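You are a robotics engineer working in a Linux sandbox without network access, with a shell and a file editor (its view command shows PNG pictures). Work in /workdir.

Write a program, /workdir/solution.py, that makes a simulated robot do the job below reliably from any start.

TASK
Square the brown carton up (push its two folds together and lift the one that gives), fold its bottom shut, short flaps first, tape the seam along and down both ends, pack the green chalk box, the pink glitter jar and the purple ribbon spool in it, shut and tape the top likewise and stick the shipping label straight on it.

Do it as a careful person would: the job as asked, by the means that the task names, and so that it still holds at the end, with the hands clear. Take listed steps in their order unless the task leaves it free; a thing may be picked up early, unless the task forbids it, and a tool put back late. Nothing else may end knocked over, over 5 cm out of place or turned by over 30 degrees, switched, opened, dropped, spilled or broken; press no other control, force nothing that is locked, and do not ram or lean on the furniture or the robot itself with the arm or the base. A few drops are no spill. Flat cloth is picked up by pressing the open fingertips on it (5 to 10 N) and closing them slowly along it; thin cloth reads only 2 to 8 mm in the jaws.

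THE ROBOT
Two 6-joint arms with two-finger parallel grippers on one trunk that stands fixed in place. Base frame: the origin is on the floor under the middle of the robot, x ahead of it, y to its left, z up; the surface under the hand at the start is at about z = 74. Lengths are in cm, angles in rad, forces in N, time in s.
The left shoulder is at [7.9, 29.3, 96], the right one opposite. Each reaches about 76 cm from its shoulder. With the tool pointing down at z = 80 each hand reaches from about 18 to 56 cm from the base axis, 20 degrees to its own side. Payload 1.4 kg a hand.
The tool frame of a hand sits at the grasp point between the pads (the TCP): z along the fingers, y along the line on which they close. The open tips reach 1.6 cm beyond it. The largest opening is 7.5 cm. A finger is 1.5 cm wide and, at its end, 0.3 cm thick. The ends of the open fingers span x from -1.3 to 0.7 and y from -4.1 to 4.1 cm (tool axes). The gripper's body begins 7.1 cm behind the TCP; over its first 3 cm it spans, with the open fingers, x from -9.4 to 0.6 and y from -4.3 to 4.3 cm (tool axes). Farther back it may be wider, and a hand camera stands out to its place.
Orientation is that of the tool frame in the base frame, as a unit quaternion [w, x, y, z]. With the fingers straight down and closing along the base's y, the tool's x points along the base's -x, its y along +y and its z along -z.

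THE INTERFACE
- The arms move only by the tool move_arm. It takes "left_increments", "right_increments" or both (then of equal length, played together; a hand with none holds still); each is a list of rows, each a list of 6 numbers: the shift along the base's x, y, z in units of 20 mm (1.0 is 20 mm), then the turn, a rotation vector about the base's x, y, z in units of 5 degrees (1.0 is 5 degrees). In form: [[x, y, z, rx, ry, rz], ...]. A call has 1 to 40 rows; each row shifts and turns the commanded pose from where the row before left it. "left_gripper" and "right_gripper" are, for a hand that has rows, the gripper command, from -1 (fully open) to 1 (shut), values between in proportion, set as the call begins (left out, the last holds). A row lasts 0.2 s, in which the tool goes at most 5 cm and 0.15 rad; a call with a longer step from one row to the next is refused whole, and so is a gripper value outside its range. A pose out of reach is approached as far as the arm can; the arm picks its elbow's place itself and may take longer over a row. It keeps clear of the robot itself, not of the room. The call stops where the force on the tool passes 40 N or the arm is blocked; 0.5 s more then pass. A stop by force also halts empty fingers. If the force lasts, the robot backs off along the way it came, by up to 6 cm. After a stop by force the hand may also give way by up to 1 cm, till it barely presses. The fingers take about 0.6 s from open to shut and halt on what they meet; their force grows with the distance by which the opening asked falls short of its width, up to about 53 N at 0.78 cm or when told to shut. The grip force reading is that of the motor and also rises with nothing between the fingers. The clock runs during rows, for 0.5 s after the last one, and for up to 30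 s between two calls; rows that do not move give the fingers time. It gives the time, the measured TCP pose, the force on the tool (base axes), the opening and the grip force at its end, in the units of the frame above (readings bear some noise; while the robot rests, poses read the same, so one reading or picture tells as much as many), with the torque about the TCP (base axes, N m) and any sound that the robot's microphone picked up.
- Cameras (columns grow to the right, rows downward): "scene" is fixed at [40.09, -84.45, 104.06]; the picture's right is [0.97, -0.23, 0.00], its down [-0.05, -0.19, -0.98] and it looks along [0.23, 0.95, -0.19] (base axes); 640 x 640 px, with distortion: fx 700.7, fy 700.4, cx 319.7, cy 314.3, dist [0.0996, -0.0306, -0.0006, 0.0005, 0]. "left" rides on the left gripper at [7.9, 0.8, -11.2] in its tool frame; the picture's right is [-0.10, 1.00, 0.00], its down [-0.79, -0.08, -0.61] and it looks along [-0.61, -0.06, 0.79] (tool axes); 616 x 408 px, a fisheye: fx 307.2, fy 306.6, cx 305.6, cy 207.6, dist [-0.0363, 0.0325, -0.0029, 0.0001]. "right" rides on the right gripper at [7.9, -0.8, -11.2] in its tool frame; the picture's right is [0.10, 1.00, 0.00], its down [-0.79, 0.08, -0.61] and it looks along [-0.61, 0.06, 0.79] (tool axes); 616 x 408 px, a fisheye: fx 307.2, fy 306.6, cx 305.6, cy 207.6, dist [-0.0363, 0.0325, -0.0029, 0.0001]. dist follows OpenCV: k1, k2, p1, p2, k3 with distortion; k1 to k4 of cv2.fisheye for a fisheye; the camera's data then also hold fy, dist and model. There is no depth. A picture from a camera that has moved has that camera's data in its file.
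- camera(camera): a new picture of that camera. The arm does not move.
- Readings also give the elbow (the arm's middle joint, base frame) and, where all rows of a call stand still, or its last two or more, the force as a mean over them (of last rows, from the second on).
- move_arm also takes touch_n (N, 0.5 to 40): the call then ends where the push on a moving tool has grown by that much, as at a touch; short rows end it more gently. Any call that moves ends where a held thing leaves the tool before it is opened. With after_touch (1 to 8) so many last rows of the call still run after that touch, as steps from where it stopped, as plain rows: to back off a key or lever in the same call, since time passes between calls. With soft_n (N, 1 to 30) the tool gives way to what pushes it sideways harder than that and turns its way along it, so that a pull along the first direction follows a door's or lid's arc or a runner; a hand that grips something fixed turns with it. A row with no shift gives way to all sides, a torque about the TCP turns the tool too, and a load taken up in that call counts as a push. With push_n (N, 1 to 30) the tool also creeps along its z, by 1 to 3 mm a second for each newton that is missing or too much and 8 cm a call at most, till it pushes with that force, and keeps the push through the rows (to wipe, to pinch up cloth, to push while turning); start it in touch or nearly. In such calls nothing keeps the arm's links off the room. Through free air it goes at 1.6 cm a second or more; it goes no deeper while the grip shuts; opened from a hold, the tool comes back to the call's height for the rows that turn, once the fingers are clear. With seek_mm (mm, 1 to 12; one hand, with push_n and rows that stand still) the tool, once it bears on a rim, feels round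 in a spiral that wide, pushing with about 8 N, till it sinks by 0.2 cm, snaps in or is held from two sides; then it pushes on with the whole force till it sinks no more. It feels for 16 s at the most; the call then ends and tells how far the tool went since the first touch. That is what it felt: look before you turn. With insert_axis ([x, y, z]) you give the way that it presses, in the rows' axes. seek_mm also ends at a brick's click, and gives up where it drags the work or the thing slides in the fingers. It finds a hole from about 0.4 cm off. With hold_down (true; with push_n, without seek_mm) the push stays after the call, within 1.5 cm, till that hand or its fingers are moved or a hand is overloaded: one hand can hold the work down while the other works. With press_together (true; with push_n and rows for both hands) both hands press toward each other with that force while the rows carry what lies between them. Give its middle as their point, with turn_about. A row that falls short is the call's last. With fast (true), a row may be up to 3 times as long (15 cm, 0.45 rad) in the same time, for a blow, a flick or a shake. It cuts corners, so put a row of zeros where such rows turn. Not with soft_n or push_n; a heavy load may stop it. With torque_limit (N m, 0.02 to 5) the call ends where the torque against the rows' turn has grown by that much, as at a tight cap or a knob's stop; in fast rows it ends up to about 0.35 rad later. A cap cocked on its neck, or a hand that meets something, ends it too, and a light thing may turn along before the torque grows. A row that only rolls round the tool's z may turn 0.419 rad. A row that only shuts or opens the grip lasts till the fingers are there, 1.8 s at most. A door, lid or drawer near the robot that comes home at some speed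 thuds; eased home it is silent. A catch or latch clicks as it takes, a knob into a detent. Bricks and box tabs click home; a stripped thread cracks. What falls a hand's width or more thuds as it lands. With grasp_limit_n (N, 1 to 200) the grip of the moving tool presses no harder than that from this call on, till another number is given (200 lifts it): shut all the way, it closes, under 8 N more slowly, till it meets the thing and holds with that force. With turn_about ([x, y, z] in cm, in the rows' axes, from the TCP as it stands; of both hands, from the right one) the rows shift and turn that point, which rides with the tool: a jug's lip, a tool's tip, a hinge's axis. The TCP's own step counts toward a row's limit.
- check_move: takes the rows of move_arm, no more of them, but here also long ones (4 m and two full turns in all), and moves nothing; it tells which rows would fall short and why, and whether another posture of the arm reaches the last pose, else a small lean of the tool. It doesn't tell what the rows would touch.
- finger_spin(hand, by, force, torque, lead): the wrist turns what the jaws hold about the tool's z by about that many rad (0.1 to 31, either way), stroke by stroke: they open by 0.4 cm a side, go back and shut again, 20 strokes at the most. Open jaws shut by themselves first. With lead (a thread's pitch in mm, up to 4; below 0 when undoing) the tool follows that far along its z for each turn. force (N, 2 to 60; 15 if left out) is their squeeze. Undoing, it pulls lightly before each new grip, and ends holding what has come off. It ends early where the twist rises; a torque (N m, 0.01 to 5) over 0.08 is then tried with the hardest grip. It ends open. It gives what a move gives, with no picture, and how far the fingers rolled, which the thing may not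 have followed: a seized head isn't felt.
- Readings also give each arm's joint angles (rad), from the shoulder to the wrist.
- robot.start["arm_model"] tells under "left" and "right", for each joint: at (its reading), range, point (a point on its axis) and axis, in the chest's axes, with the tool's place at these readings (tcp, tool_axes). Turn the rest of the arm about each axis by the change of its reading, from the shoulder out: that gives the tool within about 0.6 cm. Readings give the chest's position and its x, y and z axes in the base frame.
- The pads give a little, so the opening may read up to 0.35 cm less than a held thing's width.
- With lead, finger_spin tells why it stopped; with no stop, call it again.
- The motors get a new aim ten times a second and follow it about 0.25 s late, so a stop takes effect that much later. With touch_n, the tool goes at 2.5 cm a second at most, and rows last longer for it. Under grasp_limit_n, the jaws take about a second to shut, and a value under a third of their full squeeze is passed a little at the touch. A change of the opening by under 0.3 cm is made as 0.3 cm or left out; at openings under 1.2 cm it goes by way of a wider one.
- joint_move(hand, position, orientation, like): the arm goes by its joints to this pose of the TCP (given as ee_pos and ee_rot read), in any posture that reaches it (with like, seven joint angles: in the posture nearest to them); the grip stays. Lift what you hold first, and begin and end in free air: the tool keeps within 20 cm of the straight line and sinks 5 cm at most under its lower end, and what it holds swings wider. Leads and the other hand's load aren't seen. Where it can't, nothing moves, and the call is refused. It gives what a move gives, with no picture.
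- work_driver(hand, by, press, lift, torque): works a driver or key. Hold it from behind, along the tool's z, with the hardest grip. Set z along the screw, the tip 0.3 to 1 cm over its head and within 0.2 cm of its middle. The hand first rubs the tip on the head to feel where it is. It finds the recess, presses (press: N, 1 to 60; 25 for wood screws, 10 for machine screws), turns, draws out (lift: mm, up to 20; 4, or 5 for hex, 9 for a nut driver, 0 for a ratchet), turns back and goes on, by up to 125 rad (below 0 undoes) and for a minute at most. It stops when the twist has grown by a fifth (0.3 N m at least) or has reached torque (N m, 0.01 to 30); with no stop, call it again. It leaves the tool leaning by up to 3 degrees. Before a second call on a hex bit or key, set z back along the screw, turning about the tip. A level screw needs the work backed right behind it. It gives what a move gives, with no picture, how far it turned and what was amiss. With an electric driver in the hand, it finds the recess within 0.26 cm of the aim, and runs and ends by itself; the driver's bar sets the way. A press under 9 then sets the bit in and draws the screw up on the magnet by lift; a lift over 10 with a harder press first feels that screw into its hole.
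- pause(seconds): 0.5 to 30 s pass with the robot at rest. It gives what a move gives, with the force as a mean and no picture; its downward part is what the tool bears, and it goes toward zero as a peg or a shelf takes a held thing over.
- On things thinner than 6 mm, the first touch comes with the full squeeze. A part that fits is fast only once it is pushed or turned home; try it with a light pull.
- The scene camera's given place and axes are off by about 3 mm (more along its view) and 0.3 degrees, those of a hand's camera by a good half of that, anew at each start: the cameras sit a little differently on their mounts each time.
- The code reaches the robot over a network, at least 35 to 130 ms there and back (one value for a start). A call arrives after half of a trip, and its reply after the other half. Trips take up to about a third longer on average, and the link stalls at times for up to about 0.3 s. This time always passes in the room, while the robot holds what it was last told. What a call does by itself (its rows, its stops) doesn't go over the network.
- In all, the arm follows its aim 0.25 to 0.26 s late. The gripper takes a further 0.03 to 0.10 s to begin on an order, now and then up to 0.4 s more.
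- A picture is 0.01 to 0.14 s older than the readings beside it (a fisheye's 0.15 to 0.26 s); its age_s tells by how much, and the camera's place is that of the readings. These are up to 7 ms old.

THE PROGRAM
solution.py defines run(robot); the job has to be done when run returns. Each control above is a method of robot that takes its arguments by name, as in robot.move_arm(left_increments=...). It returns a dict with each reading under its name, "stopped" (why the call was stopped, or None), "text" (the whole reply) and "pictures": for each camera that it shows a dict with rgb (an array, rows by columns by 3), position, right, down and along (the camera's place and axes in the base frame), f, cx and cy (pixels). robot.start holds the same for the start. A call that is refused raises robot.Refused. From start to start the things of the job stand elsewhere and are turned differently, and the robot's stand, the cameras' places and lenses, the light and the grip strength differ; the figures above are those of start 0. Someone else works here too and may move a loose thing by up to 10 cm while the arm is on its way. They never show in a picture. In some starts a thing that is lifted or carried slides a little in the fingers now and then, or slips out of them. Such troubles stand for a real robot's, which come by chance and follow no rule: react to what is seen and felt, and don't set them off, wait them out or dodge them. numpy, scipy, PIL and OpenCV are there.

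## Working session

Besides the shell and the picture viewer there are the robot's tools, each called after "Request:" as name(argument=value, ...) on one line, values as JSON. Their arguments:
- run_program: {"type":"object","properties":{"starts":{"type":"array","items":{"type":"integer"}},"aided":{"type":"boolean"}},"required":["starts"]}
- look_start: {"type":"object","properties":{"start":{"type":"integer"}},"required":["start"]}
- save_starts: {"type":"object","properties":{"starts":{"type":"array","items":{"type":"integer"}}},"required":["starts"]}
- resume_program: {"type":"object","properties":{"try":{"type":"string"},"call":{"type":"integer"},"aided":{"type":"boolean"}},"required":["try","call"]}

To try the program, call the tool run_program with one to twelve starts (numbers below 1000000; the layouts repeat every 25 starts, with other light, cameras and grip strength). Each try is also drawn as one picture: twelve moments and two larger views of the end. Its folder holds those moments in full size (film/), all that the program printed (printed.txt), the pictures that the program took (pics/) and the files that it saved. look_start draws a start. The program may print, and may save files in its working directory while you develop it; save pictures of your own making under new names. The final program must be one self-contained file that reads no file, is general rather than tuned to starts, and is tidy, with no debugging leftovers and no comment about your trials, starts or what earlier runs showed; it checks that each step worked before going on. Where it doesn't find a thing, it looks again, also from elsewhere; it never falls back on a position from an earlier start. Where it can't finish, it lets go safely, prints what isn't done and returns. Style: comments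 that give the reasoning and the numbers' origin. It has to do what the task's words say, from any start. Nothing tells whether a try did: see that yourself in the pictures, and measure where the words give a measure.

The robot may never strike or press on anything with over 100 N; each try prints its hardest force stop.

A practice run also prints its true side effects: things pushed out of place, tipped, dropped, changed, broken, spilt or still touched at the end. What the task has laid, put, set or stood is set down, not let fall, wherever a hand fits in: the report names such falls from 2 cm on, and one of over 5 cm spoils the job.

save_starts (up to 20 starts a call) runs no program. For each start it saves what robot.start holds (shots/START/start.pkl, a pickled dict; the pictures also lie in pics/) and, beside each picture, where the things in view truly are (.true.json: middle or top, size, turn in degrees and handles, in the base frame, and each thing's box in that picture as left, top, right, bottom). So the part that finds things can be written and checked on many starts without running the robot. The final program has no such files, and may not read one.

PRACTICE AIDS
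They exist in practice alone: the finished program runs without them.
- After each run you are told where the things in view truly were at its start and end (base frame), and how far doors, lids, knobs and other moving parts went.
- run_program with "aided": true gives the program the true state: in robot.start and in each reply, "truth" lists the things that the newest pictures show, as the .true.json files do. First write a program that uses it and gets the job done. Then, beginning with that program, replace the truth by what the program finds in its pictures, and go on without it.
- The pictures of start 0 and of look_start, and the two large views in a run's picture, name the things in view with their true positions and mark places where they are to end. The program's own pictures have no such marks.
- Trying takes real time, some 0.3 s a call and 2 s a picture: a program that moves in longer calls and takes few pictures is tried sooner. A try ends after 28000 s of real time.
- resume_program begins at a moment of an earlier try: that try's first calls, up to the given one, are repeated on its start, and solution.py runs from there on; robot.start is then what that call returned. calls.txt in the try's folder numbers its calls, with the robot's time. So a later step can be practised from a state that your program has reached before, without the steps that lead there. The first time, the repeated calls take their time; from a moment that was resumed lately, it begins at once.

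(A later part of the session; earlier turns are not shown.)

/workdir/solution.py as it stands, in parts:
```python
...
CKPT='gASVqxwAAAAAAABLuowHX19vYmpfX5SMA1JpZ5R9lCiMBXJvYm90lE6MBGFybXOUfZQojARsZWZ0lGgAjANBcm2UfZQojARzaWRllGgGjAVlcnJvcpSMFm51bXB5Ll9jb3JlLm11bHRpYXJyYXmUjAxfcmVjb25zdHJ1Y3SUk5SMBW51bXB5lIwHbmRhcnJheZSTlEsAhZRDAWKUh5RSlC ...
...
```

```bash
cd /workdir; cat tools/gunlib.py; echo ------; cat exp.py; echo -----; cat build.py; cat tools/dev.py; cat tools/last.sh; ls runs; tail -60 runs/035_start8/solution.py
```

```text
def gunp(L,x,z,psi,y=0):
    a=vec(sind(psi),0,-cosd(psi)); b=vec(-cosd(psi),0,-sind(psi))
    return L@Pose((x,y,z),np.column_stack([a,b,np.cross(a,b)]))
def grasp(a,d,flip): return Pose((a,3.35,-0.4),axes(vec(sind(d),0,-cosd(d)),y=-Y if flip else Y))
def lying(x,y,yaw): return flat(x,y,yaw,76.9)@Pose((14.15,-5.05,0))
def gt(rig):
    t=rig.robot.truth.get('blue tape gun'); note('   gun',t and (t['centre'],t['yaw'],t['tilt']),[ (k,v) for k,v in rig.robot.truth.items() if 'tape' in k and 'gun' not in k])
def hold(rig,g,w=3.5):
    a=rig.arms['right']; a.weight=w; a.weight_at=g.inv()(vec(-12,5,0))
def mover(rig,L,g):
    r='right'; rig.arms[r].push_at=RP=g.inv()(vec(0,0,0))
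    def mv(x,z,psi,F,tag='',pic=False,speed=0.5,y=0):
        rig.go(r,gunp(L,x,z,psi,y)@g,speed=speed,spin=0.05,push=L.R@vec(F[0],0,F[1]),rest=2 if pic else 0)
        w=L.inv()@rig.where(r)@g.inv(); b=L.inv()@true_box(rig)
        note(f'#{rig.robot.n}',tag,(x,z,psi),'at',f1(w.p),'psi %.0f'%np.degrees(np.arctan2(w.R[0,0],-w.R[2,0])),'F',f0(rig.reply['right_wrist_force']@L.R),'box',f1(b.p),'tilt',f0(b.R[:2,2]*57))
        if pic: shot(rig,'left')
    return mv
------
def gunp(L,x,z,psi,y=0):
    a=vec(sind(psi),0,-cosd(psi)); b=vec(-cosd(psi),0,-sind(psi))
    return L@Pose((x,y,z),np.column_stack([a,b,np.cross(a,b)]))
def grasp(a,d,flip): return Pose((a,3.35,-0.4),axes(vec(sind(d),0,-cosd(d)),y=-Y if flip else Y))
def lying(x,y,yaw): return flat(x,y,yaw,76.9)@Pose((14.15,-5.05,0))
def gt(rig):
    t=rig.robot.truth.get('blue tape gun'); note('   gun',t and (t['centre'],t['yaw'],t['tilt']),[ (k,v) for k,v in rig.robot.truth.items() if 'tape' in k and 'gun' not in k])
def hold(rig,g,w=3.5):
    a=rig.arms['right']; a.weight=w; a.weight_at=g.inv()(vec(-12,5,0))
def mover(rig,L,g):
    r='right'; rig.arms[r].push_at=RP=g.inv()(vec(0,0,0))
    def mv(x,z,psi,F,tag='',pic=False,speed=0.5,y=0):
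        rig.go(r,gunp(L,x,z,psi,y)@g,speed=speed,spin=0.05,push=L.R@vec(F[0],0,F[1]),rest=2 if pic else 0)
        w=L.inv()@rig.where(r)@g.inv(); b=L.inv()@true_box(rig)
        note(f'#{rig.robot.n}',tag,(x,z,psi),'at',f1(w.p),'psi %.0f'%np.degrees(np.arctan2(w.R[0,0],-w.R[2,0])),'F',f0(rig.reply['right_wrist_force']@L.R),'box',f1(b.p),'tilt',f0(b.R[:2,2]*57))
        if pic: shot(rig,'left')
    return mv
def run(robot):
    rig,S=restore(robot); r='right'; l='left'; arm=rig.arms[r]; g=S['g']; L=S['L']
    rig.look('scene'); mv=mover(rig,L,g)
    q=vantage(rig,'left',L(vec(10,0,-2)),vec(-0.25,-1,0.05),30,aim=unit((-0.3,0,1))); note(q.p,q.R); rig.play({l:rig.line(l,rig.aim(l)+(0,10,0),q)},{l:7.5},rest=2)
    mv(-1,0.6,-30,(0.5,-4)); mv(3,0.6,-40,(0.5,-4)); mv(8,0.6,-50,(0.5,-4),pic=True)
    checkpoint('far',rig,g=g,L=L)
    mv(10.3,0.9,-55,(0.5,-1)); mv(11.3,0.5,-60,(0,0)); mv(11.4,-1,-60,(0,-0.5),pic=True); mv(11.3,-3,-60,(0,-0.5)); mv(11.3,-5,-60,(0,-0.5),pic=True)
    for psi in (-50,-40,-30,-20): mv(11.3,-5,psi,(0,-0.5))
    mv(14,-5,-20,(0,0),pic=True); mv(16,5,-20,(0,0),pic=True); shot(rig,'scene')
-----
#!/usr/bin/env python3
"""build.py [exp file] [run folder:checkpoint name]  -> solution.py (dev build)"""
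import sys,glob,base64,pickle,os
os.chdir('/workdir')
exp=sys.argv[1] if len(sys.argv)>1 else 'exp.py'
s=''.join(open(f).read() for f in sorted(glob.glob('src/[0-9]*.py')))+open('src/dev.py').read()
ck='None'
if len(sys.argv)>2:
    run,name=sys.argv[2].split(':'); d=glob.glob(f'runs/{run}*')[0]; raw=open(f'{d}/ckpt_{name}.pkl','rb').read()
    ck=repr(base64.b64encode(raw).decode()); print('resume',os.path.basename(d),'call',pickle.loads(raw)[0])
s+=f'CKPT={ck}\n'+open(exp).read()
compile(s,'solution.py','exec'); open('solution.py','w').write(s)
import os,sys,glob,pickle,json
sys.path.insert(0,'/workdir/tools')
_c=os.getcwd(); os.chdir('/tmp')
for _f in sorted(glob.glob('/workdir/src/[0-9]*.py'))+['/workdir/src/dev.py']: exec(compile(open(_f).read(),_f,'exec'))
os.chdir(_c); _log=sys.stdout
import camlib as cl
from mont import mont
def ortho(v, frame, xr, yr, z=0, s=30, step=2):
    xs = np.arange(xr[0], xr[1], 1 / s); ys = np.arange(yr[1], yr[0], -1 / s); gx, gy = np.meshgrid(xs, ys)
    px = v.project(frame(np.column_stack([gx.ravel(), gy.ravel(), np.full(gx.size, z)]))).astype(np.float32).reshape(*gx.shape, 2)
    im = cv2.remap(np.ascontiguousarray(v.rgb), px[..., 0], px[..., 1], cv2.INTER_CUBIC)
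    if step:
        for x in range(int(np.ceil(xr[0] / step)) * step, int(xr[1]) + 1, step):
            c = int((x - xr[0]) * s); cv2.putText(im, str(x), (c + 2, 12), 0, 0.4, (255, 255, 0))
            for y in range(int(np.ceil(yr[0] / step)) * step, int(yr[1]) + 1, step):
                r = int((yr[1] - y) * s); cv2.circle(im, (c, r), 1, (0, 255, 0), -1); cv2.putText(im, str(y), (2, r), 0, 0.4, (255, 255, 0))
    return im
def save(im, name='a'): cv2.imwrite(f'/workdir/view/{name}.png', np.ascontiguousarray(im[..., ::-1]))
def gamma(im, g=0.6): return (255 * (im / 255.0) ** g).astype(np.uint8)
#!/bin/bash
# prints the log of the newest run(s)
for d in $(ls -d /workdir/runs/* | sort | tail -${1:-1}); do echo $d; cat $d/log.txt; done
003_start8
004_start8
005_start0
006_start8
007_start8
008_start8
009_start8
010_start8
011_start23
011_start8
012_start23
012_start8
013_start8
014_start8
015_start8
016_start8
017_start8
018_start8
019_start8
020_start8
021_start8
022_start8
023_start8
024_start8
025_start8
026_start8
027_start8
028_start8
029_start8
030_start8
031_start8
032_start8
033_start8
034_start8
035_start8
036_start8
037_start8
038_start8
    t = rig.robot.truth['back wall']; u = unit(vec(*t['centre'][:2], 0) - vec(*t['pivot'][:2], 0))
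    return flat(*(vec(*t['pivot']) + 17 * u)[:2], heading(u))
def shot(rig, name, tag=None):
    v = rig.look(name); cv2.imwrite(f'v_{tag or rig.robot.n}.png', v.rgb[..., ::-1])
    pickle.dump({k: _plain(x) for k, x in v.__dict__.items() if k != 'arm'}, open(f'v_{tag or rig.robot.n}.pkl', 'wb')); return v
def load_view(path):
    v = object.__new__(View); v.__dict__.update(_rich(pickle.load(open(path, 'rb')))); v.arm = None; return v
def vantage(rig, side, target, ray, distance, aim=None, rolls=range(-180, 180, 10)):
    best = (-9, None)
    for r in rolls:
        R = rot(ray, r) @ axes(ray, x=-X - Z * 0.9 + Y * 0.01) @ axes(GAZE if aim is None else aim, x=X).T
        p = tip_at(target - unit(ray) * distance, R, CAMERA)
        low = p([(0, 4, 2), (0, -4, 2), (-10, 5, -7), (-10, -5, -7), CAMERA + (2, 0, 0)])[:, 2].min()
        m = min(rig.margin(side, p), (low - 76) / 20)
        if m > best[0]: best = (m, p)
    if best[0] < 0: note('!! no vantage', side, target, ray, best[0])
    return best[1]
PIV={'front bottom flap':(0,-7.15,-5.1),'back bottom flap':(0,7.15,-5.1),'front top flap':(0,-7.15,5.1),'back top flap':(0,7.15,5.1),
     'right bottom flap':(-10.17,0,-4.7),'left bottom flap':(10.17,0,-4.7),'right top flap':(-10.17,0,4.7),'left top flap':(10.17,0,4.7)}
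OFFSET=vec(0.8,-0.45,0)
def true_box(rig, offset=None):
    T=rig.robot.truth; k=[n for n in PIV if n in T]; A=[PIV[n] for n in k]; B=[T[n]['pivot'] for n in k]
    for n,p in (('brown carton',(0,-7.15,0)),('back wall',(0,7.15,0)),('right wall',(-10.17,0,0)),('left wall',(10.17,0,0))):
        if n in T: A.append(p); B.append(T[n]['centre'])
    A,B=np.array(A,float),np.array(B,float)
    R=Rotation.align_vectors(B-B.mean(0),A-A.mean(0))[0].as_matrix()
    return Pose(B.mean(0)-R@A.mean(0)+(OFFSET if offset is None else offset),R)
def showbox(rig,tag='',cam=None):
    if cam: rig.look(cam)
    b=true_box(rig); T=rig.robot.truth
    note(f'  #{rig.robot.n} {tag} box',f1(b.p),'yaw %.0f'%heading(b.R[:,0]),'z',f1(b.R[:,2]*10),' '.join(sorted(k[0] + {'w': 'W', 'b': 'B', 't': 'T'}[k.split()[1][0]] + '=%d' % round(v['now']) for k, v in T.items() if 'now' in v and len(k.split()) > 1 and k.split()[1][0] in 'wbt' and k[:5] not in ('left ','back ') or (k[:5] in ('left ','back ') and 'flap' in k))))
    return b
CKPT='gASVYRwAAAAAAABLlowHX19vYmpfX5SMA1JpZ5R9lCiMBXJvYm90lE6MBGFybXOUfZQojARsZWZ0lGgAjANBcm2UfZQojARzaWRllGgGjAVlcnJvcpSMFm51bXB5Ll9jb3JlLm11bHRpYXJyYXmUjAxfcmVjb25zdHJ1Y3SUk5SMBW51bXB5lIwHbmRhcnJheZSTlEsAhZRDAWKUh5RSlChLAUsPhZRoDowFZHR5cGWUk5SMAmY4lImIh5RSlChLA4wBPJROTk5K/////0r/////SwB0lGKJQ3iJgN/dUiGLPx1KUotUlpu/l0gr9sO2ZT9cMgw7xcu2v+vKz40bI0a/+cxqbqfXhb9vvDwVeQzXP58hwqZiddc/djAhPpcz07+OAzD3nYl0v0KNZtom9E8/EwO+xpLiRr8bO10qEX3Ov/+e2/kTFqS/mu2aehjejb+UdJRijAR0b2xklGgAjARQb3NllH2UKIwBcJRoDWgQSwCFlGgSh5RSlChLAUsDhZRoF4wCZjiUiYiHlFKUKEsDaBtOTk5K/////0r/////SwB0lGKJQxj8FFZJxvFHQJRG1QJnfBPAlaFIABCDWUCUdJRijAFSlGgNaBBLAIWUaBKHlFKUKEsBSwNLA4aUaCmJQ0gwWPdwsayzP5XRISv7ze8/uGRKl3dEtD+s2CfV0RrjP2CQbwRwJZI/zBD3BDaq6b/CiPBplo3pvyRwj8404bs/4l5+4szx4r+UdJRidYeUjANhaW2UaABoIH2UKGgiaA1oEEsAhZRoEoeUUpQoSwFLA4WUaCmJQxhGYy6jm15IQIYZ2pes3hfA+jnbzpN5WUCUdJRiaC1oDWgQSwCFlGgSh5RSlChLAUsDSwOGlGgpiUNIie7/i3VXwT+YBNFo/ILvPwJcCzEA97s/2MfXpyFo4j8XR0N/zL6HP9Pmyx5sLOq/molWy4vQ6b+Jcwt+GjrGP/uDDZFaE+K/lHSUYnWHlIwEcmVhZJRoDWgQSwCFlGgSh5RSlChLAUsGhZRoKYlDMG5jEwcbUuE/mVOxg8NJ4z8snq2TegbyPwwoij9BNOc/TQg6rFKA7D/vVAWD4fzov5R0lGKMA3dheZRoDWgQSwCFlGgSh5RSlChLAUsGhZRoF4wCZjiUiYiHlFKUKEsDaBtOTk5K/////0r/////SwB0lGKJQzAAAAAAAADwvwAAAAAAAPC/AAAAAAAA8L8AAAAAAADwPwAAAAAAAPC/AAAAAAAA8L+UdJRijAR0cmltlGgNaBBLAIWUaBKHlFKUKEsBSwaFlGhSiUMwAAAAAAAAAAAAAAAAAAAAAAAAAAAAAAAAAAAAAAAAAAAAAAAAAAAAAAAAAAAAAAAAlHSUYowGd2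VpZ2h0lEcAAAAAAAAAAIwJd2VpZ2h0X2F0lGgNaBBLAIWUaBKHlFKUKEsBSwOFlGgaiUMYAAAAAAAAAAAAAAAAAAAAAAAAAAAAAAAAlHSUYowEcHVzaJRoDWgQSwCFlGgSh5RSlChLAUsDhZRoKYlDGAAAAAAAAAAAAAAAAAAAAAAAAAAAAAAAAJR0lGKMB3B1c2hfYXSUaA1oEEsAhZRoEoeUUpQoSwFLA4WUaBqJQxiamZmZmZm5vwAAAAAAAAAAmpmZmZmZ+T+UdJRidYeUjAVyaWdodJRoAGgHfZQoaAlodGgKaA1oEEsAhZRoEoeUUpQoSwFLD4WUaBqJQ3hRwHTJwJlZPzGm/OkBL5m/HKtDYV92fb/wR/YCAImTvxPeBGv7i6U/8yCxYzHusj/J2NiVACfYvz0mRBtHVbE/HPrugEzsvD8B5j0W7faAv3teOvGlIXa/iQFhnsTlcT9I4YYd3n3AP8DJZdlVKrA/Y2iHxGYe0L+UdJRiaB9oAGggfZQoaCJoDWgQSwCFlGgSh5RSlChLAUsDhZRoKYlDGCAoY+vDb0NAUBYW9ESyKMD1Mm6O8qNZQJR0lGJoLWgNaBBLAIWUaBKHlFKUKEsBSwNLA4aUaCmJQ0iK87UUUO3WP12Ggmb2aO2/QB869n8HxT/7AcEvuAzhvxylgTSNDa2/l64nosoE6z/ieKtxmIjovwjfWVTW9di/Ach8u/lR4L+UdJRidYeUaDVoAGggfZQoaCJoDWgQSwCFlGgSh5RSlChLAUsDhZRoKYlDGH8SuFs6ikNAwF2oZdysKMCZV/ABKndZQJR0lGJoLWgNaBBLAIWUaBKHlFKUKEsBSwNLA4aUaCmJQ0hv9j2SkVzSP3ItUq1tEe6/gnV4Isrfxz+OdXQ1ZD/iv4UfnYNSqIa/NUXI5fJI6j9HhOIfzaHov/ULinSo49W/SIXvnF4/4b+UdJRidYeUaERoDWgQSwCFlGgSh5RSlChLAUsGhZRoKYlDMJPlKZfbEcs/wOfxRc/Vrr+yz12ME2r/P/DQOahuieU/j2AAy+Q45T9kOhha1ZD1v5R0lGJoS2gNaBBLAIWUaBKHlFKUKEsBSwaFlGhSiUMwAAAAAAAA8L8AAAAAAADwvwAAAAAAAPC/AAAAAAAA8D8AAAAAAADwvwAAAAAAAPC/lHSUYmhWaA1oEEsAhZRoEoeUUpQoSwFLBoWUaFKJQzAAAAAAAAAAAAAAAAAAAAAAAAAAAAAAAAAAAAAAAAAAAAAAAAAAAAAAAAAAAAAAAACUdJRiaF1HAAAAAAAAAABoXmgNaBBLAIWUaBKHlFKUKEsBSwOFlGgaiUMYAAAAAAAAAAAAAAAAAAAAAAAAAAAAAAAAlHSUYmhlaGhobGhvdYeUdYwFcmVwbHmUfZQojAdzdG9wcGVklE6MBHRleHSUWHADAABjbG9jazogMzE2LjEKbGVmdF9lZV9wb3M6IFs0Ny45OCwgLTQuNjMsIDEwMC42XQpsZWZ0X2VlX3JvdDogWzAuMzUzLCAwLjYzNCwgMC42MzIsIC0wLjI3NF0KbGVmdF93cmlzdF9mb3JjZTogWzAuNSwgLTEuMiwgLTIuOF0KbGVmdF9mdF90b3JxdWU6IFswLjAzLCAtMC4wOCwgMC4wNl0KbGVmdF9maW5nZXJfZ2FwOiAwLjAKbGVmdF9ncmFzcF9mb3JjZTogMC4xCmxlZnRfam9pbnQgYW5nbGVzOiBbMC41NDEsIDAuNjAyLCAwLjAsIDEuMTI3LCAwLjcyNiwgMC44OTIsIC0wLjc4Ml0KbGVmdF9lbGJvdzogWzIwLjUxLCAyMS4zLCAxMTcuNzldCnJpZ2h0X2VlX3BvczogWzM4Ljk3LCAtMTIuMjIsIDEwMS43Nl0KcmlnaHRfZWVfcm90OiBbLTAuNDM4LCAwLjY5NCwgLTAuNTI4LCAtMC4yMl0KcmlnaHRfd3Jpc3RfZm9yY2U6IFstMS41LCAxLjYsIC0zLjJdCnJpZ2h0X2Z0X3RvcnF1ZTogWy0wLjAyLCAtMC4wOSwgLTAuMDZdCnJpZ2h0X2Zpbmdlcl9nYXA6IDAuMApyaWdodF9ncmFzcF9mb3JjZTogMzguNApyaWdodF9qb2ludCBhbmdsZXM6IFswLjIxMSwgLTAuMDYxLCAwLjAsIDEuOTYzLCAwLjY3MiwgMC42NjMsIC0xLjM0N10KcmlnaHRfZWxib3c6IFs2LjQsIC0yOS45LCAxMjIuMzhdCmxlZnQgam9pbnRzIGFsbG93IGEgdHVybiBhYm91dCB0aGUgdG9vbCdzIHogb2Y6IFsxLjIyMiwgLTIuOTY3XQpyaWdodCBqb2ludHMgYWxsb3cgYSB0dXJuIGFib3V0IHRoZSB0b2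9sJ3MgeiBvZjogWzMuNjY1LCAtMC42OThdCmNoZXN0IHBvc2l0aW9uOiBbLTAuMCwgMC4wLCA5Ni4wXQpjaGVzdCBheGVzOiBbWzEuMCwgMC4wLCAwLjBdLCBbMC4wLCAxLjAsIDAuMF0sIFswLjAsIDAuMCwgMS4wXV0Kc3RvcHMgc28gZmFyOiAxLCB0aGUgaGFyZGVzdCBhdCA0MCBOlIwFY2xvY2uUR0BzwZmZmZmajAtsZWZ0X2VlX3Bvc5RdlChHQEf9cKPXCj1HwBKFHrhR64VHQFkmZmZmZmZljAtsZWZ0X2VlX3JvdJRdlChHP9aXjU/fO2RHP+RJul41P31HP+Q5WBBiTdNHv9GJN0vGp/BljBBsZWZ0X3dyaXN0X2ZvcmNllF2UKEc/4AAAAAAAAEe/8zMzMzMzM0fABmZmZmZmZmWMDmxlZnRfZnRfdG9ycXVllF2UKEc/nrhR64UeuEe/tHrhR64Ue0c/rrhR64UeuGWMD2xlZnRfZmluZ2VyX2dhcJRHAAAAAAAAAACMEGxlZnRfZ3Jhc3BfZm9yY2WURz+5mZmZmZmajBFsZWZ0X2pvaW50IGFuZ2xlc5RdlChHP+FP3ztkWh1HP+NDlYEGJN1HAAAAAAAAAABHP/IIMSbpeNVHP+c7ZFocrAhHP+yLQ5WBBiVHv+kGJN0vGqBljApsZWZ0X2VsYm93lF2UKEdANIKPXCj1w0dANUzMzMzMzUdAXXKPXCj1w2WMDHJpZ2h0X2VlX3Bvc5RdlChHQEN8KPXCj1xHwChwo9cKPXFHQFlwo9cKPXFljAxyaWdodF9lZV9yb3SUXZQoR7/cCDEm6XjVRz/mNT987ZFoR7/g5WBBiTdMR7/MKPXCj1wpZYwRcmlnaHRfd3Jpc3RfZm9yY2WUXZQoR7/4AAAAAAAARz/5mZmZmZmaR8AJmZmZmZmaZYwPcmlnaHRfZnRfdG9ycXVllF2UKEe/lHrhR64Ue0e/two9cKPXCke/rrhR64UeuGWMEHJpZ2h0X2Zpbmdlcl9nYXCURwAAAAAAAAAAjBFyaWdodF9ncmFzcF9mb3JjZZRHQEMzMzMzMzOMEnJpZ2h0X2pvaW50IGFuZ2xlc5RdlChHP8sCDEm6XjVHv687ZFocrAhHAAAAAAAAAABHP/9ocrAgxJxHP+WBBiTdLxtHP+U3S8an755Hv/WNT987ZFpljAtyaWdodF9lbGJvd5RdlChHQBmZmZmZmZpHwD3mZmZmZmZHQF6YUeuFHrhljC5sZWZ0IGpvaW50cyBhbGxvdyBhIHR1cm4gYWJvdXQgdGhlIHRvb2wncyB6IG9mlF2UKEc/841P3ztkWkfAB7xqfvnbI2WML3JpZ2h0IGpvaW50cyBhbGxvdyBhIHR1cm4gYWJvdXQgdGhlIHRvb2wncyB6IG9mlF2UKEdADVHrhR64Uke/5lYEGJN0vGWMDmNoZXN0IHBvc2l0aW9ulF2UKEeAAAAAAAAAAEcAAAAAAAAAAEdAWAAAAAAAAGWMCmNoZXN0IGF4ZXOUXZQoXZQoRz/wAAAAAAAARwAAAAAAAAAARwAAAAAAAAAAZV2UKEcAAAAAAAAAAEc/8AAAAAAAAEcAAAAAAAAAAGVdlChHAAAAAAAAAABHAAAAAAAAAABHP/AAAAAAAABlZYwMc3RvcHMgc28gZmFylIwWMSwgdGhlIGhhcmRlc3QgYXQgNDAgTpSMBXRydXRolF2UKH2UKIwEbmFtZZSMDGJyb3duIGNhcnRvbpSMBmNlbnRyZZRdlChHQEJMzMzMzM1HwCEAAAAAAABHQFWGZmZmZmZljARzaXpllF2UKEdANAAAAAAAAEdAJDMzMzMzM0c/2ZmZmZmZmmWMA3lhd5RHwFaAAAAAAACMBHRpbHSUS1qMCmZvb3RfdG9wX3qUXZQoR0BURmZmZmZmR0BWzMzMzMzNZXV9lCho44wTYnJvd24gY2FydG9uIGluc2lkZZSMA3RvcJRdlChHQEXmZmZmZmZHwCDMzMzMzM1HQFamZmZmZmZlaOddlChHQDLMzMzMzM1HQCmZmZmZmZplaOlHwFaAAAAAAAB1fZQoaOOMEHBpbmsgZ2xpdHRlciBqYXKUaOVdlChHQEIZmZmZmZpHQC7MzMzMzM1HQFLzMzMzMzNlaOddlChHQBJmZmZmZmZHQBJmZmZmZmZHQAzMzMzMzM1laOlHwGOAAAAAAABo6ksAaOtdlChHQFKAAAAAAABHQFNmZmZmZmZldX2UKGjjjBNwdXJwbGUgcmliYm9uIHNwb29slGjlXZQoR0BQOZmZmZmaRz/4AAAAAAAAR0BS2ZmZmZmaZWjnXZQoR0AUzMzMzMzNR0AUzMzMzMzNR0AGZmZmZmZmZWjpR8A4AAAAAA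AAaOpLAGjrXZQoR0BSgAAAAAAAR0BTMzMzMzMzZXV9lCho44wOc2hpcHBpbmcgbGFiZWyUaOVdlChHQE1mZmZmZmZHQCkAAAAAAABHQFRgAAAAAABlaOddlChHQBjMzMzMzM1HQCQAAAAAAABHAAAAAAAAAABlaOlHwFaAAAAAAABo6ksAaOtdlChHQFRZmZmZmZpHQFRmZmZmZmZldX2UKGjjjB1icm93biBjYXJ0b24gYmFjayBib3R0b20gZmxhcJRo5V2UKEdASBmZmZmZmkfAIGZmZmZmZkdAV1mZmZmZmmWMB2hhbmRsZXOUXZRdlChHQEcMzMzMzM1HwCbMzMzMzM1HQFfGZmZmZmZlYYwFbW92ZXOUjAV0dXJuc5SMBGF4aXOUXZQoRz+EeuFHrhR7R7/wAAAAAAAARwAAAAAAAAAAZYwFcGl2b3SUXZQoR0BJgAAAAAAAR8AgZmZmZmZmR0BWzMzMzMzNZYwDbm93lEdASeZmZmZmZowJc2h1dF9vcGVulF2UKEdAVoAAAAAAAEcAAAAAAAAAAGV1fZQoaOOMHmJyb3duIGNhcnRvbiBmcm9udCBib3R0b20gZmxhcJRo5V2UKEdAQ7MzMzMzM0fAIQAAAAAAAEdAV1mZmZmZmmVqBAEAAF2UXZQoR0BEwAAAAAAAR8AUzMzMzMzNR0BXxmZmZmZmZWFqBwEAAIwFdHVybnOUagkBAABdlChHv4R64UeuFHtHP/AAAAAAAABHAAAAAAAAAABlagsBAABdlChHQEJMzMzMzM1HwCEAAAAAAABHQFbMzMzMzM1lag0BAABHQEnZmZmZmZpqDgEAAF2UKEdAVoAAAAAAAEcAAAAAAAAAAGV1fZQoaOOMHWJyb3duIGNhcnRvbiBsZWZ0IGJvdHRvbSBmbGFwlGjlXZQoR0BF5mZmZmZmR7/7MzMzMzMzR0BWkzMzMzMzZWoEAQAAXZRdlChHQEcMzMzMzM1HwBEzMzMzMzNHQFZzMzMzMzNlYWoHAQAAjAV0dXJuc5RqCQEAAF2UKEc/8AAAAAAAAEc/lHrhR64Ue0cAAAAAAAAAAGVqCwEAAF2UKEdAReZmZmZmZkc//mZmZmZmZkdAVrMzMzMzM2VqDQEAAEdAWLmZmZmZmmoOAQAAXZQoR0BWgAAAAAAARwAAAAAAAAAAZXV9lCho44weYnJvd24gY2FydG9uIHJpZ2h0IGJvdHRvbSBmbGFwlGjlXZQoR0BF5mZmZmZmR8AuAAAAAAAAR0BWkzMzMzMzZWoEAQAAXZRdlChHQETAAAAAAABHwCiZmZmZmZpHQFaAAAAAAABlYWoHAQAAjAV0dXJuc5RqCQEAAF2UKEe/8AAAAAAAAEe/lHrhR64Ue0cAAAAAAAAAAGVqCwEAAF2UKEdARfMzMzMzM0fAMoAAAAAAAEdAVrMzMzMzM2VqDQEAAEdAWHMzMzMzM2oOAQAAXZQoR0BWgAAAAAAARwAAAAAAAAAAZXV9lCho44wWYnJvd24gY2FydG9uIGJhY2sgd2FsbJRo5V2UKEdASYAAAAAAAEfAIGZmZmZmZkdAVYZmZmZmZmVqBwEAAIwFdHVybnOUagkBAABdlChHAAAAAAAAAABHAAAAAAAAAABHP/AAAAAAAABlagsBAABdlChHQElzMzMzMzNHwDIzMzMzMzNHQFWGZmZmZmZlag0BAABHQFZMzMzMzM1qDgEAAF2UKEdAVoAAAAAAAEcAAAAAAAAAAGV1fZQoaOOMFmJyb3duIGNhcnRvbiBsZWZ0IHdhbGyUaOVdlChHQEXmZmZmZmZHP/5mZmZmZmZHQFWGZmZmZmZlagcBAACMBXR1cm5zlGoJAQAAXZQoRwAAAAAAAAAARwAAAAAAAAAARz/wAAAAAAAAZWoLAQAAXZQoR0BJZmZmZmZmRz/8zMzMzMzNR0BVhmZmZmZmZWoNAQAAR0BWszMzMzMzag4BAABdlChHQFaAAAAAAABHAAAAAAAAAABldX2UKGjjjBdicm93biBjYXJ0b24gcmlnaHQgd2FsbJRo5V2UKEdARfMzMzMzM0fAMoAAAAAAAEdAVYZmZmZmZmVqBwEAAIwFdHVybnOUagkBAABdlChHAAAAAAAAAABHAAAAAAAAAABHP/AAAAAAAABlagsBAABdlChHQEJzMzMzMzNHwDKAAAAAAABHQFWGZmZmZmZlag0BAABHQFazMzMzMzNqDgEAAF2UKEdAVoAAAAAAAEcAAAAAAAAAAGV1fZQoaOOMG2Jyb3duIGNhcnRvbiBmcm9udCB0b3AgZmxhcJRo5V2UKEdAQkzMzMzMzUfAIQAAAAAAAEdAU2AAAAAAAGVqBAEAAF2UXZQoR0BCTMzMzMzNR8AhAAAAAAAAR0BSszMzMz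MzZWFqBwEAAIwFdHVybnOUagkBAABdlChHP4R64UeuFHtHv/AAAAAAAABHAAAAAAAAAABlagsBAABdlChHQEJMzMzMzM1HwCEAAAAAAABHQFRGZmZmZmZlag0BAABHv9mZmZmZmZpqDgEAAF2UKEdAVoAAAAAAAEcAAAAAAAAAAGV1fZQoaOOMGmJyb3duIGNhcnRvbiBiYWNrIHRvcCBmbGFwlGjlXZQoR0BJczMzMzMzR8AgZmZmZmZmR0BTYAAAAAAAZWoEAQAAXZRdlChHQElzMzMzMzNHwCBmZmZmZmZHQFKzMzMzMzNlYWoHAQAAjAV0dXJuc5RqCQEAAF2UKEe/hHrhR64Ue0c/8AAAAAAAAEcAAAAAAAAAAGVqCwEAAF2UKEdASYAAAAAAAEfAIGZmZmZmZkdAVEZmZmZmZmVqDQEAAEc/9MzMzMzMzWoOAQAAXZQoR0BWgAAAAAAARwAAAAAAAAAAZXV9lCho44waYnJvd24gY2FydG9uIGxlZnQgdG9wIGZsYXCUaOVdlChHQEXmZmZmZmZHP/gAAAAAAABHQFN5mZmZmZplagQBAABdlF2UKEdAReZmZmZmZkc/8zMzMzMzM0dAUszMzMzMzWVhagcBAACMBXR1cm5zlGoJAQAAXZQoR7/wAAAAAAAAR7+UeuFHrhR7RwAAAAAAAAAAZWoLAQAAXZQoR0BF5mZmZmZmRz/+ZmZmZmZmR0BUYAAAAAAAZWoNAQAAR0AZMzMzMzMzag4BAABdlChHQFaAAAAAAABHAAAAAAAAAABldX2UKGjjjBticm93biBjYXJ0b24gcmlnaHQgdG9wIGZsYXCUaOVdlChHQEXzMzMzMzNHwDKAAAAAAABHQFN5mZmZmZplagQBAABdlF2UKEdARfMzMzMzM0fAMoAAAAAAAEdAUszMzMzMzWVhagcBAACMBXR1cm5zlGoJAQAAXZQoRz/wAAAAAAAARz+UeuFHrhR7RwAAAAAAAAAAZWoLAQAAXZQoR0BF8zMzMzMzR8AygAAAAAAAR0BUYAAAAAAAZWoNAQAAR4AAAAAAAAAAag4BAABdlChHQFaAAAAAAABHAAAAAAAAAABldWV1dYeUfZSGlIaULg=='
def gunp(L,x,z,psi,y=0):
    a=vec(sind(psi),0,-cosd(psi)); b=vec(-cosd(psi),0,-sind(psi))
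    return L@Pose((x,y,z),np.column_stack([a,b,np.cross(a,b)]))
def grasp(a,d,flip): return Pose((a,3.35,-0.4),axes(vec(sind(d),0,-cosd(d)),y=-Y if flip else Y))
def lying(x,y,yaw): return flat(x,y,yaw,76.9)@Pose((14.15,-5.05,0))
def gt(rig):
    t=rig.robot.truth.get('blue tape gun'); note('   gun',t and (t['centre'],t['yaw'],t['tilt']),[ (k,v) for k,v in rig.robot.truth.items() if 'tape' in k and 'gun' not in k])
def hold(rig,g,w=3.5):
    a=rig.arms['right']; a.weight=w; a.weight_at=g.inv()(vec(-12,5,0))
def run(robot):
    rig,S=restore(robot); r='right'; l='left'; arm=rig.arms[r]
    b=showbox(rig,'','scene'); L=flat(*b.p[:2],heading(b.R[:,0]),91.4)
    G=lying(51.9+0.9,-55.1-0.4,10); g=grasp(-23,10,0)
    rig.shift(r,(0,-12,4))
    rig.play({r:rig.swing(r,G@g+12*Z)},{r:6}); rig.go(r,G@g,speed=1); rig.grip(r,0); hold(rig,g)
    G2=lying(44,-52,60)
    rig.go(r,G@g+3*Z,G2@g+3*Z,speed=1.5); rig.go(r,G2@g,speed=0.7); hold(rig,g,0); rig.grip(r,6); rig.shift(r,8*Z)
    g=grasp(-19,5,1); note(arm.joints(G2@g))
    rig.play({r:rig.swing(r,G2@g+8*Z)},rest=2); gt(rig)
    rig.go(r,G2@g,speed=1); st(rig,'at',r); rig.grip(r,0); hold(rig,g); st(rig,'grip',r)
    rig.shift(r,(0,0,20),speed=1.5); st(rig,'lift',r)
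    H=lambda z: L@tip_at(vec(5,0,z),aslant(l,40,85))
    rig.play({l:rig.swing(l,H(7))},{l:5.5}); rig.go(l,H(2.5),speed=1); st(rig,'h',l); showbox(rig)
    rig.go(l,H(0),speed=0.6,push=-10*Z,rest=2); st(rig,'h',l); showbox(rig)
    P=gunp(L,-16,-4.5,-20)@g; note(arm.joints(P))
    rig.play({r:rig.swing(r,P+8*Z)}); rig.go(r,P,rest=2); st(rig,'over',r); shot(rig,'scene'); gt(rig); shot(rig,l); shot(rig,r)
    checkpoint('gun',rig,g=g,L=L)
```

```bash
cd /workdir
cat runs/036_start8/log.txt runs/037_start8/log.txt runs/038_start8/log.txt; for r in 036 037 038; do grep -v CKPT runs/${r}_start8/solution.py | sed -n '/^def run/,$p'; done; ls runs/036_start8 runs/038_start8 view
```

```text
#173 h l tip 45.7 -3.8 92.2 lag 1.1 0.0 0.8 (-1 -4 2) F (-4 2 12) g 5.45
  #173  box 44.6 -8.8 86.1 yaw 91 z -0.0 -0.0 -10.0 bB=91 fB=91 fT=0 lB=99 rB=98 rT=0 rW=91
#174 touch at -11.9 0.3 -5.1 lag -0.7 0.3 -0.6 F (-4 3 -5)
  #174  box 44.6 -8.8 86.1 yaw 91 z -0.0 -0.0 -10.0 bB=91 fB=91 fT=0 lB=99 rB=98 rT=0 rW=91
#175 press at -11.8 0.3 -5.1 lag -0.2 0.3 -0.6 F (0 -3 -4)
  #175  box 44.7 -8.8 86.1 yaw 91 z -0.0 -0.0 -10.0 bB=91 fB=91 fT=0 lB=99 rB=98 rT=0 rW=91
  SOUND 177 ['rip']
#177 up at -11.6 0.4 -3.1 lag -0.0 0.4 -1.1 F (-3 0 -7)
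  #177  box 44.7 -8.8 86.1 yaw 91 z 0.0 0.0 -10.0 bB=91 bT=2 fB=91 lB=99 lT=6 rB=98 rW=91
  SOUND 178 ['rip']
#178 up at -10.9 -0.3 -0.1 lag 0.6 -0.3 -0.1 F (-5 1 -4)
  #178  box 44.7 -8.8 86.1 yaw 91 z 0.0 0.0 -10.0 bB=91 bT=2 fB=91 lB=99 lT=6 rB=98 rW=91
#180 round at -8.2 -0.7 0.5 lag 3.0 -0.7 -0.3 F (-3 2 -1)
  #180  box 44.7 -8.8 86.1 yaw 91 z 0.0 0.0 -10.0 bB=91 bT=2 fB=91 lB=99 lT=6 rB=98 rW=91
  SOUND 181 ['rip']
#181 top at -8.1 -0.7 0.7 lag 2.3 -0.7 -0.5 F (-2 2 1)
  #181  box 44.7 -8.8 86.1 yaw 91 z 0.0 0.0 -10.0 bB=91 bT=2 fB=91 lB=99 lT=6 rB=98 rW=91
  SOUND 182 ['rip']
#182 top at -6.8 -0.4 0.7 lag 0.7 -0.4 -0.5 F (-6 0 4)
  #182  box 44.7 -8.8 86.1 yaw 91 z 0.0 0.0 -10.0 bB=91 bT=2 fB=91 lB=99 lT=6 rB=98 rW=91
CKPT ontop 183 374.0
  STOP 184 row 1 (row 1: the arm would meet the other arm; short by 4.0 cm and 0.122 rad)
  SOUND 185 ['rip']
  #185  box 44.4 -6.4 86.1 yaw 95 z 0.0 0.0 -10.0 bB=91 bT=0 fB=91 fT=0 lB=99 lT=6 rB=98
  SOUND 186 ['snap']
#187 mid at 2.0 0.3 -2.8 lag 2.0 0.3 -4.0 F (-4 2 -4)
  #187  box 43.2 5.9 86.1 yaw 99 z 0.0 0.0 -10.0 bB=91 bT=1 fB=91 lB=99 lT=6 rB=98 rW=91
  STOP 190 row 21 (row 21: the arm would meet the other arm; short by 0.4 cm and 0.0 rad)
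#190 end at 9.6 0.3 -2.0 lag 0.0 0.0 0.0 F (-15 5 -3)
  #190  box 41.0 12.7 86.2 yaw 95 z 0.0 -0.0 -10.0 bB=91 bT=1 fB=91 lB=99 lT=7 rB=98 rW=91
   gun ([43.2, 7.8, 103.2], -91.0, 91) []
CKPT end 192 387.6
#175 h l tip 45.9 -1.4 92.2 lag 1.9 -0.1 0.8 (-1 -6 1) F (1 -1 14) g 5.5
  #175  box 44.4 -8.5 86.1 yaw 92 z 0.0 0.0 -10.0 bB=91 bT=0 fB=90 fT=1 lB=99 lT=6 rB=98
#176 touch at -11.8 0.4 -5.3 psi -21 lag -0.6 0.4 -0.8 F (-3 2 -4)
  #176  box 44.4 -8.5 86.1 yaw 92 z 0.0 0.0 -10.0 bB=91 bT=0 fB=91 lB=99 lT=6 rB=98 rW=90
#177 press at -11.0 0.0 -4.9 psi -19 lag 0.6 0.0 -0.4 F (-2 -1 -5)
  #177  box 44.6 -8.1 86.5 yaw 92 z 0.0 -0.3 -10.0 bB=91 bT=2 fB=91 fT=0 lB=99 lT=6 rB=98
#178 up at -9.8 -1.1 0.1 psi -17 lag 1.7 -1.1 1.1 F (-1 0 -7)
  #178  box 44.7 -8.5 86.1 yaw 92 z 0.0 0.0 -10.0 bB=91 bT=2 fB=91 fT=0 lB=99 lT=6 rB=98
#179 round at -10.2 -0.1 0.6 psi -19 lag 1.0 -0.1 -0.2 F (-2 1 -6)
  #179  box 44.7 -8.5 86.1 yaw 92 z 0.0 0.0 -10.0 bB=91 bT=2 fB=91 fT=0 lB=99 lT=6 rB=98
  SOUND 180 ['rip']
#180 top at -8.2 -0.2 0.5 psi -18 lag 1.8 -0.2 -0.5 F (-4 3 -2)
  #180  box 44.7 -8.5 86.1 yaw 92 z 0.0 0.0 -10.0 bB=91 bT=2 fB=91 fT=0 lB=99 lT=6 rB=98
  SOUND 181 ['rip']
#181 top at -6.2 -0.4 0.7 psi -17 lag 1.8 -0.4 -0.3 F (-2 1 4)
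  #181  box 44.6 -8.5 86.1 yaw 92 z -0.0 0.0 -10.0 bB=91 bT=1 fB=91 fT=0 lB=99 lT=6 rB=98
  SOUND 182 ['rip']
#182 top at -3.9 -0.5 0.7 psi -17 lag 2.1 -0.5 -0.3 F (-3 2 2)
  #182  box 44.6 -8.5 86.1 yaw 92 z -0.0 0.0 -10.0 bB=91 bT=1 fB=91 fT=0 lB=99 lT=6 rB=98
  SOUND 183 ['rip']
#183 top at -1.7 -0.5 0.7 psi -16 lag 2.3 -0.5 -0.3 F (-3 3 2)
  #183  box 44.6 -8.5 86.1 yaw 92 z -0.0 0.0 -10.0 bB=91 bT=1 fB=91 fT=0 lB=99 lT=6 rB=98
CKPT ontop 184 376.9
  #186  box 44.6 -8.5 86.1 yaw 92 z 0.0 0.0 -10.0 bB=91 fB=91 lB=99 lT=6 rB=98 rW=90
CKPT free 186 381.7
  SOUND 187 ['rip']
#187 mid at 1.4 -1.0 1.0 psi -19 lag 3.4 -1.0 -0.0 F (-4 2 6)
  #187  box 44.6 -8.5 86.1 yaw 92 z 0.0 0.0 -10.0 bB=91 fB=91 lB=99 lT=6 rB=98 rW=90
  SOUND 188 ['rip']
#188 mid at 4.1 -0.8 1.0 psi -20 lag 3.1 -0.8 -0.0 F (0 -2 9)
  #188  box 44.6 -8.5 86.1 yaw 92 z -0.0 0.0 -10.0 bB=91 fB=91 fT=0 lB=99 lT=6 rB=98
  SOUND 189 ['rip']
#189 mid at 7.3 -0.9 1.0 psi -19 lag 3.3 -0.9 0.0 F (-4 1 6)
  #189  box 44.6 -8.5 86.1 yaw 92 z -0.0 0.0 -10.0 bB=91 fB=91 fT=0 lB=99 lT=6 rB=98
  SOUND 191 ['rip']
#191 mid at 13.1 -0.8 0.8 psi -14 lag 6.1 -0.8 -0.2 F (-1 2 5)
  #191  box 44.5 -5.5 88.0 yaw 92 z 0.1 -2.2 -9.7 bB=91 fB=91 fT=0 lB=99 lT=6 rB=98
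!! no vantage left [44.52  1.23 89.4 ] [-0.25 -1.    0.05] -0.33
[44.62 18.77 89.84] [[ 0.96  0.29  0.03]
 [ 0.04 -0.03 -1.  ]
 [-0.29  0.96 -0.04]]
  !! margin 187 left -1.02 [-0.2   0.68  1.73  1.51  0.19 -3.07]
  STOP 188 row 18 (row 18: joint 6 at its end (1 is at the shoulder); short by 0.5 cm and 0.14 rad)
  SOUND 188 ['rip']
#189  (-1, 0.6, -30) at -0.2 -0.4 0.6 psi -29 F (-5 3 -2) box 0.3 0.0 -5.3 tilt (0 0)
  SOUND 190 ['rip, rip']
#190  (3, 0.6, -40) at 3.0 -0.1 0.6 psi -40 F (-5 2 0) box 0.3 0.1 -5.3 tilt (0 0)
  SOUND 191 ['rip, rip']
#191  (8, 0.6, -50) at 7.9 -0.1 0.7 psi -51 F (-6 2 0) box 0.3 0.1 -5.3 tilt (0 0)
CKPT far 192 397.0
  SOUND 193 ['rip']
#193  (10.3, 0.9, -55) at 10.9 -0.2 0.1 psi -54 F (-12 4 -5) box 0.3 0.0 -5.3 tilt (0 0)
#194  (11.3, 0.5, -60) at 11.0 -0.1 0.5 psi -61 F (-5 2 -3) box 0.3 0.0 -5.3 tilt (0 0)
#195  (11.4, -1, -60) at 11.5 -0.2 -1.4 psi -60 F (-1 0 -2) box 0.2 0.0 -5.3 tilt (0 0)
#197  (11.3, -3, -60) at 11.4 -0.1 -3.5 psi -59 F (-5 2 -2) box 0.2 0.1 -5.3 tilt (0 0)
#198  (11.3, -5, -60) at 12.0 -0.3 -4.6 psi -57 F (1 1 -1) box 0.2 0.1 -5.3 tilt (0 0)
#200  (11.3, -5, -50) at 11.4 -0.0 -6.0 psi -50 F (8 -4 -6) box 0.1 0.1 -5.3 tilt (0 0)
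#201  (11.3, -5, -40) at 11.1 0.1 -6.0 psi -41 F (6 -4 -5) box -0.1 0.0 -5.3 tilt (0 0)
#202  (11.3, -5, -30) at 11.6 -0.1 -5.9 psi -30 F (5 -2 -7) box -0.3 0.1 -5.3 tilt (0 0)
#203  (11.3, -5, -20) at 11.7 -0.0 -5.6 psi -20 F (0 0 -3) box -1.0 0.0 -5.3 tilt (0 0)
#204  (14, -5, -20) at 13.7 0.1 -5.3 psi -21 F (-4 0 -4) box -1.0 0.1 -5.3 tilt (0 0)
  SOUND 206 ['snap']
#206  (16, 5, -20) at 15.9 -0.1 4.7 psi -20 F (-5 2 -6) box -1.0 0.1 -5.3 tilt (0 0)
def run(robot):
    rig,S=restore(robot); r='right'; l='left'; arm=rig.arms[r]; g=S['g']; L=S['L']
    rig.look('scene')
    rig.go(l,L@tip_at(vec(5,0,0),aslant(l,40,93)),push=-12*Z,rest=1); st(rig,'h',l); showbox(rig)
    arm.push_at=RP=g.inv()(vec(0,0,0))
    def mv(x,z,psi,F,tag='',pic=False,speed=0.5):
        rig.go(r,gunp(L,x,z,psi)@g,speed=speed,spin=0.06,push=L.R@vec(F[0],0,F[1]),rest=2 if pic else 0)
        note(f'#{rig.robot.n}',tag,'at',f1(L.inv()(rig.where(r)(RP))),'lag',f1(rig.lag(r,RP)@L.R),'F',f0(rig.reply['right_wrist_force']@L.R)); showbox(rig)
        if pic: shot(rig,'left')
    mv(-11.2,-4.5,-20,(0,0),'touch')
    mv(-11.55,-4.5,-20,(4,0),'press',True)
    mv(-11.55,-2,-20,(4,0),'up')
    mv(-11.55,0,-25,(4,0),'up',True)
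    mv(-11.2,0.85,-30,(3,-3),'round')
    mv(-10.35,1.2,-35,(1,-6),'top')
    mv(-7.5,1.2,-40,(1,-8),'top',True)
    checkpoint('ontop',rig,g=g,L=L)
    rig.go(l,rig.aim(l),push=(0,0,0)); rig.go(l,rig.aim(l)+(0,4,4)); showbox(rig)
    q=vantage(rig,'left',L(vec(0,0,0)),vec(-0.1,-1,-0.25),38,aim=unit((-0.35,0,1))); rig.play({l:rig.swing(l,q)},rest=2)
    mv(0,1.2,-45,(1,-8),'mid',True); shot(rig,'scene')
    mv(9,1.2,-50,(1,-8),'end',True); shot(rig,'scene'); gt(rig)
    checkpoint('end',rig,g=g,L=L)
def run(robot):
    rig,S=restore(robot); r='right'; l='left'; arm=rig.arms[r]; g=S['g']; L=S['L']
    rig.look('scene')
    H=lambda x,z,lean=55: L@tip_at(vec(x,0.5,z),aslant(l,lean,96))
    rig.go(l,H(5,3,45),push=(0,0,0),speed=0.7); rig.go(l,H(7.5,3)); rig.go(l,H(7.5,0),push=-12*Z,speed=0.5,rest=1); st(rig,'h',l); showbox(rig)
    arm.push_at=RP=g.inv()(vec(0,0,0))
    def mv(x,z,psi,F,tag='',pic=False,speed=0.5):
        rig.go(r,gunp(L,x,z,psi)@g,speed=speed,spin=0.06,push=L.R@vec(F[0],0,F[1]),rest=2 if pic else 0)
        w=L.inv()@rig.where(r)@g.inv()
        note(f'#{rig.robot.n}',tag,'at',f1(w.p),'psi %.0f'%np.degrees(np.arctan2(w.R[0,0],-w.R[2,0])),'lag',f1(rig.lag(r,RP)@L.R),'F',f0(rig.reply['right_wrist_force']@L.R)); showbox(rig)
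        if pic: shot(rig,'left')
    mv(-11.2,-4.5,-20,(0,0),'touch')
    mv(-11.55,-4.5,-20,(4,0),'press')
    mv(-11.55,-1,-20,(3,2),'up')
    mv(-11.2,0.85,-20,(1,0),'round')
    mv(-10,1.0,-20,(2,-4),'top')
    mv(-8,1.0,-20,(2,-8),'top')
    mv(-6,1.0,-20,(2,-8),'top')
    mv(-4,1.0,-20,(2,-8),'top',True)
    checkpoint('ontop',rig,g=g,L=L)
    rig.go(l,H(7.5,0.5),push=(0,0,0)); rig.go(l,H(10,2),H(22,3,70),speed=1); showbox(rig)
    checkpoint('free',rig,g=g,L=L)
    mv(-2,1.0,-25,(2,-12),'mid')
    mv(1,1.0,-25,(2,-12),'mid')
    mv(4,1.0,-25,(2,-12),'mid',True)
    mv(7,1.0,-25,(2,-12),'mid',True); shot(rig,'scene')
def run(robot):
    rig,S=restore(robot); r='right'; l='left'; arm=rig.arms[r]; g=S['g']; L=S['L']
    rig.look('scene'); mv=mover(rig,L,g)
    q=vantage(rig,'left',L(vec(10,0,-2)),vec(-0.25,-1,0.05),30,aim=unit((-0.3,0,1))); note(q.p,q.R); rig.play({l:rig.line(l,rig.aim(l)+(0,10,0),q)},{l:7.5},rest=2)
    mv(-1,0.6,-30,(0.5,-4)); mv(3,0.6,-40,(0.5,-4)); mv(8,0.6,-50,(0.5,-4),pic=True)
    checkpoint('far',rig,g=g,L=L)
    mv(10.3,0.9,-55,(0.5,-1)); mv(11.3,0.5,-60,(0,0)); mv(11.4,-1,-60,(0,-0.5),pic=True); mv(11.3,-3,-60,(0,-0.5)); mv(11.3,-5,-60,(0,-0.5),pic=True)
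    for psi in (-50,-40,-30,-20): mv(11.3,-5,psi,(0,-0.5))
    mv(14,-5,-20,(0,0),pic=True); mv(16,5,-20,(0,0),pic=True); shot(rig,'scene')
runs/036_start8:
calls.txt
ckpt_end.pkl
ckpt_ontop.pkl
film
film.png
log.txt
pics
printed.txt
solution.py
v_176.pkl
v_176.png
v_179.pkl
v_179.png
v_183.pkl
v_183.png
v_188.pkl
v_188.png
v_189.pkl
v_189.png
v_191.pkl
v_191.png
v_192.pkl
v_192.png

runs/038_start8:
calls.txt
ckpt_far.pkl
film
film.png
log.txt
pics
printed.txt
solution.py
v_192.pkl
v_192.png
v_196.pkl
v_196.png
v_199.pkl
v_199.png
v_205.pkl
v_205.png
v_207.pkl
v_207.png
v_208.pkl
v_208.png

view:
a.png
b.png
```

View /workdir/start0/pics/000_scene.png

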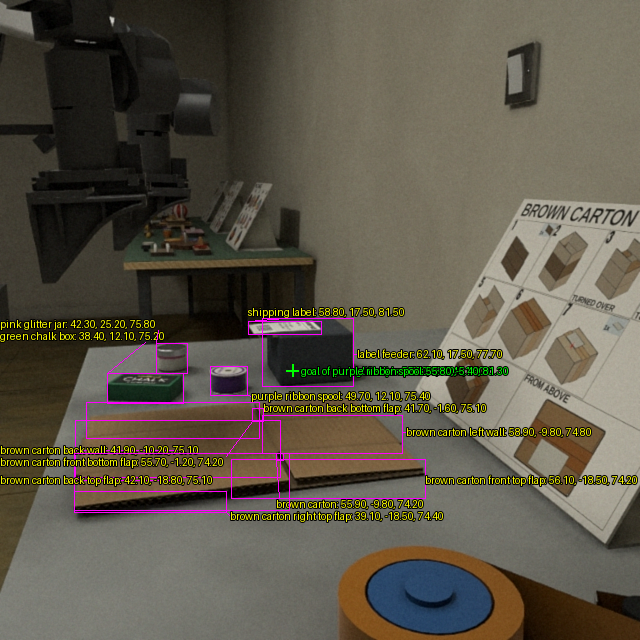

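```bash
cd /workdir; python3 tools/mont.py view/a.png 2 1.0 runs/038_start8/v_192.png runs/038_start8/v_196.png runs/038_start8/v_199.png runs/038_start8/v_205.png runs/036_start8/v_176.png runs/036_start8/v_183.png; cat tools/mont.py; nproc; free -g
```

```text
import sys, numpy as np
from PIL import Image, ImageDraw
def mont(files, out, cols=3, scale=1.0, labels=None):
    ims=[Image.open(f).convert('RGB') if isinstance(f,str) else Image.fromarray(f) for f in files]
    ims=[i.resize((int(i.width*scale),int(i.height*scale)),Image.LANCZOS) for i in ims]
    w=max(i.width for i in ims); h=max(i.height for i in ims)
    rows=(len(ims)+cols-1)//cols
    M=Image.new('RGB',(w*cols,h*rows))
    for k,i in enumerate(ims):
        M.paste(i,((k%cols)*w,(k//cols)*h))
        t=labels[k] if labels else (files[k][-40:] if isinstance(files[k],str) else str(k))
        ImageDraw.Draw(M).text(((k%cols)*w+3,(k//cols)*h+3),t,fill=(255,255,0))
    M.save(out)
if __name__=='__main__':
    mont(sys.argv[4:],sys.argv[1],int(sys.argv[2]),float(sys.argv[3]))
2
               total        used        free      shared  buff/cache   available
Mem:               3           0           3           0           0           3
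Swap:              0           0           0
```

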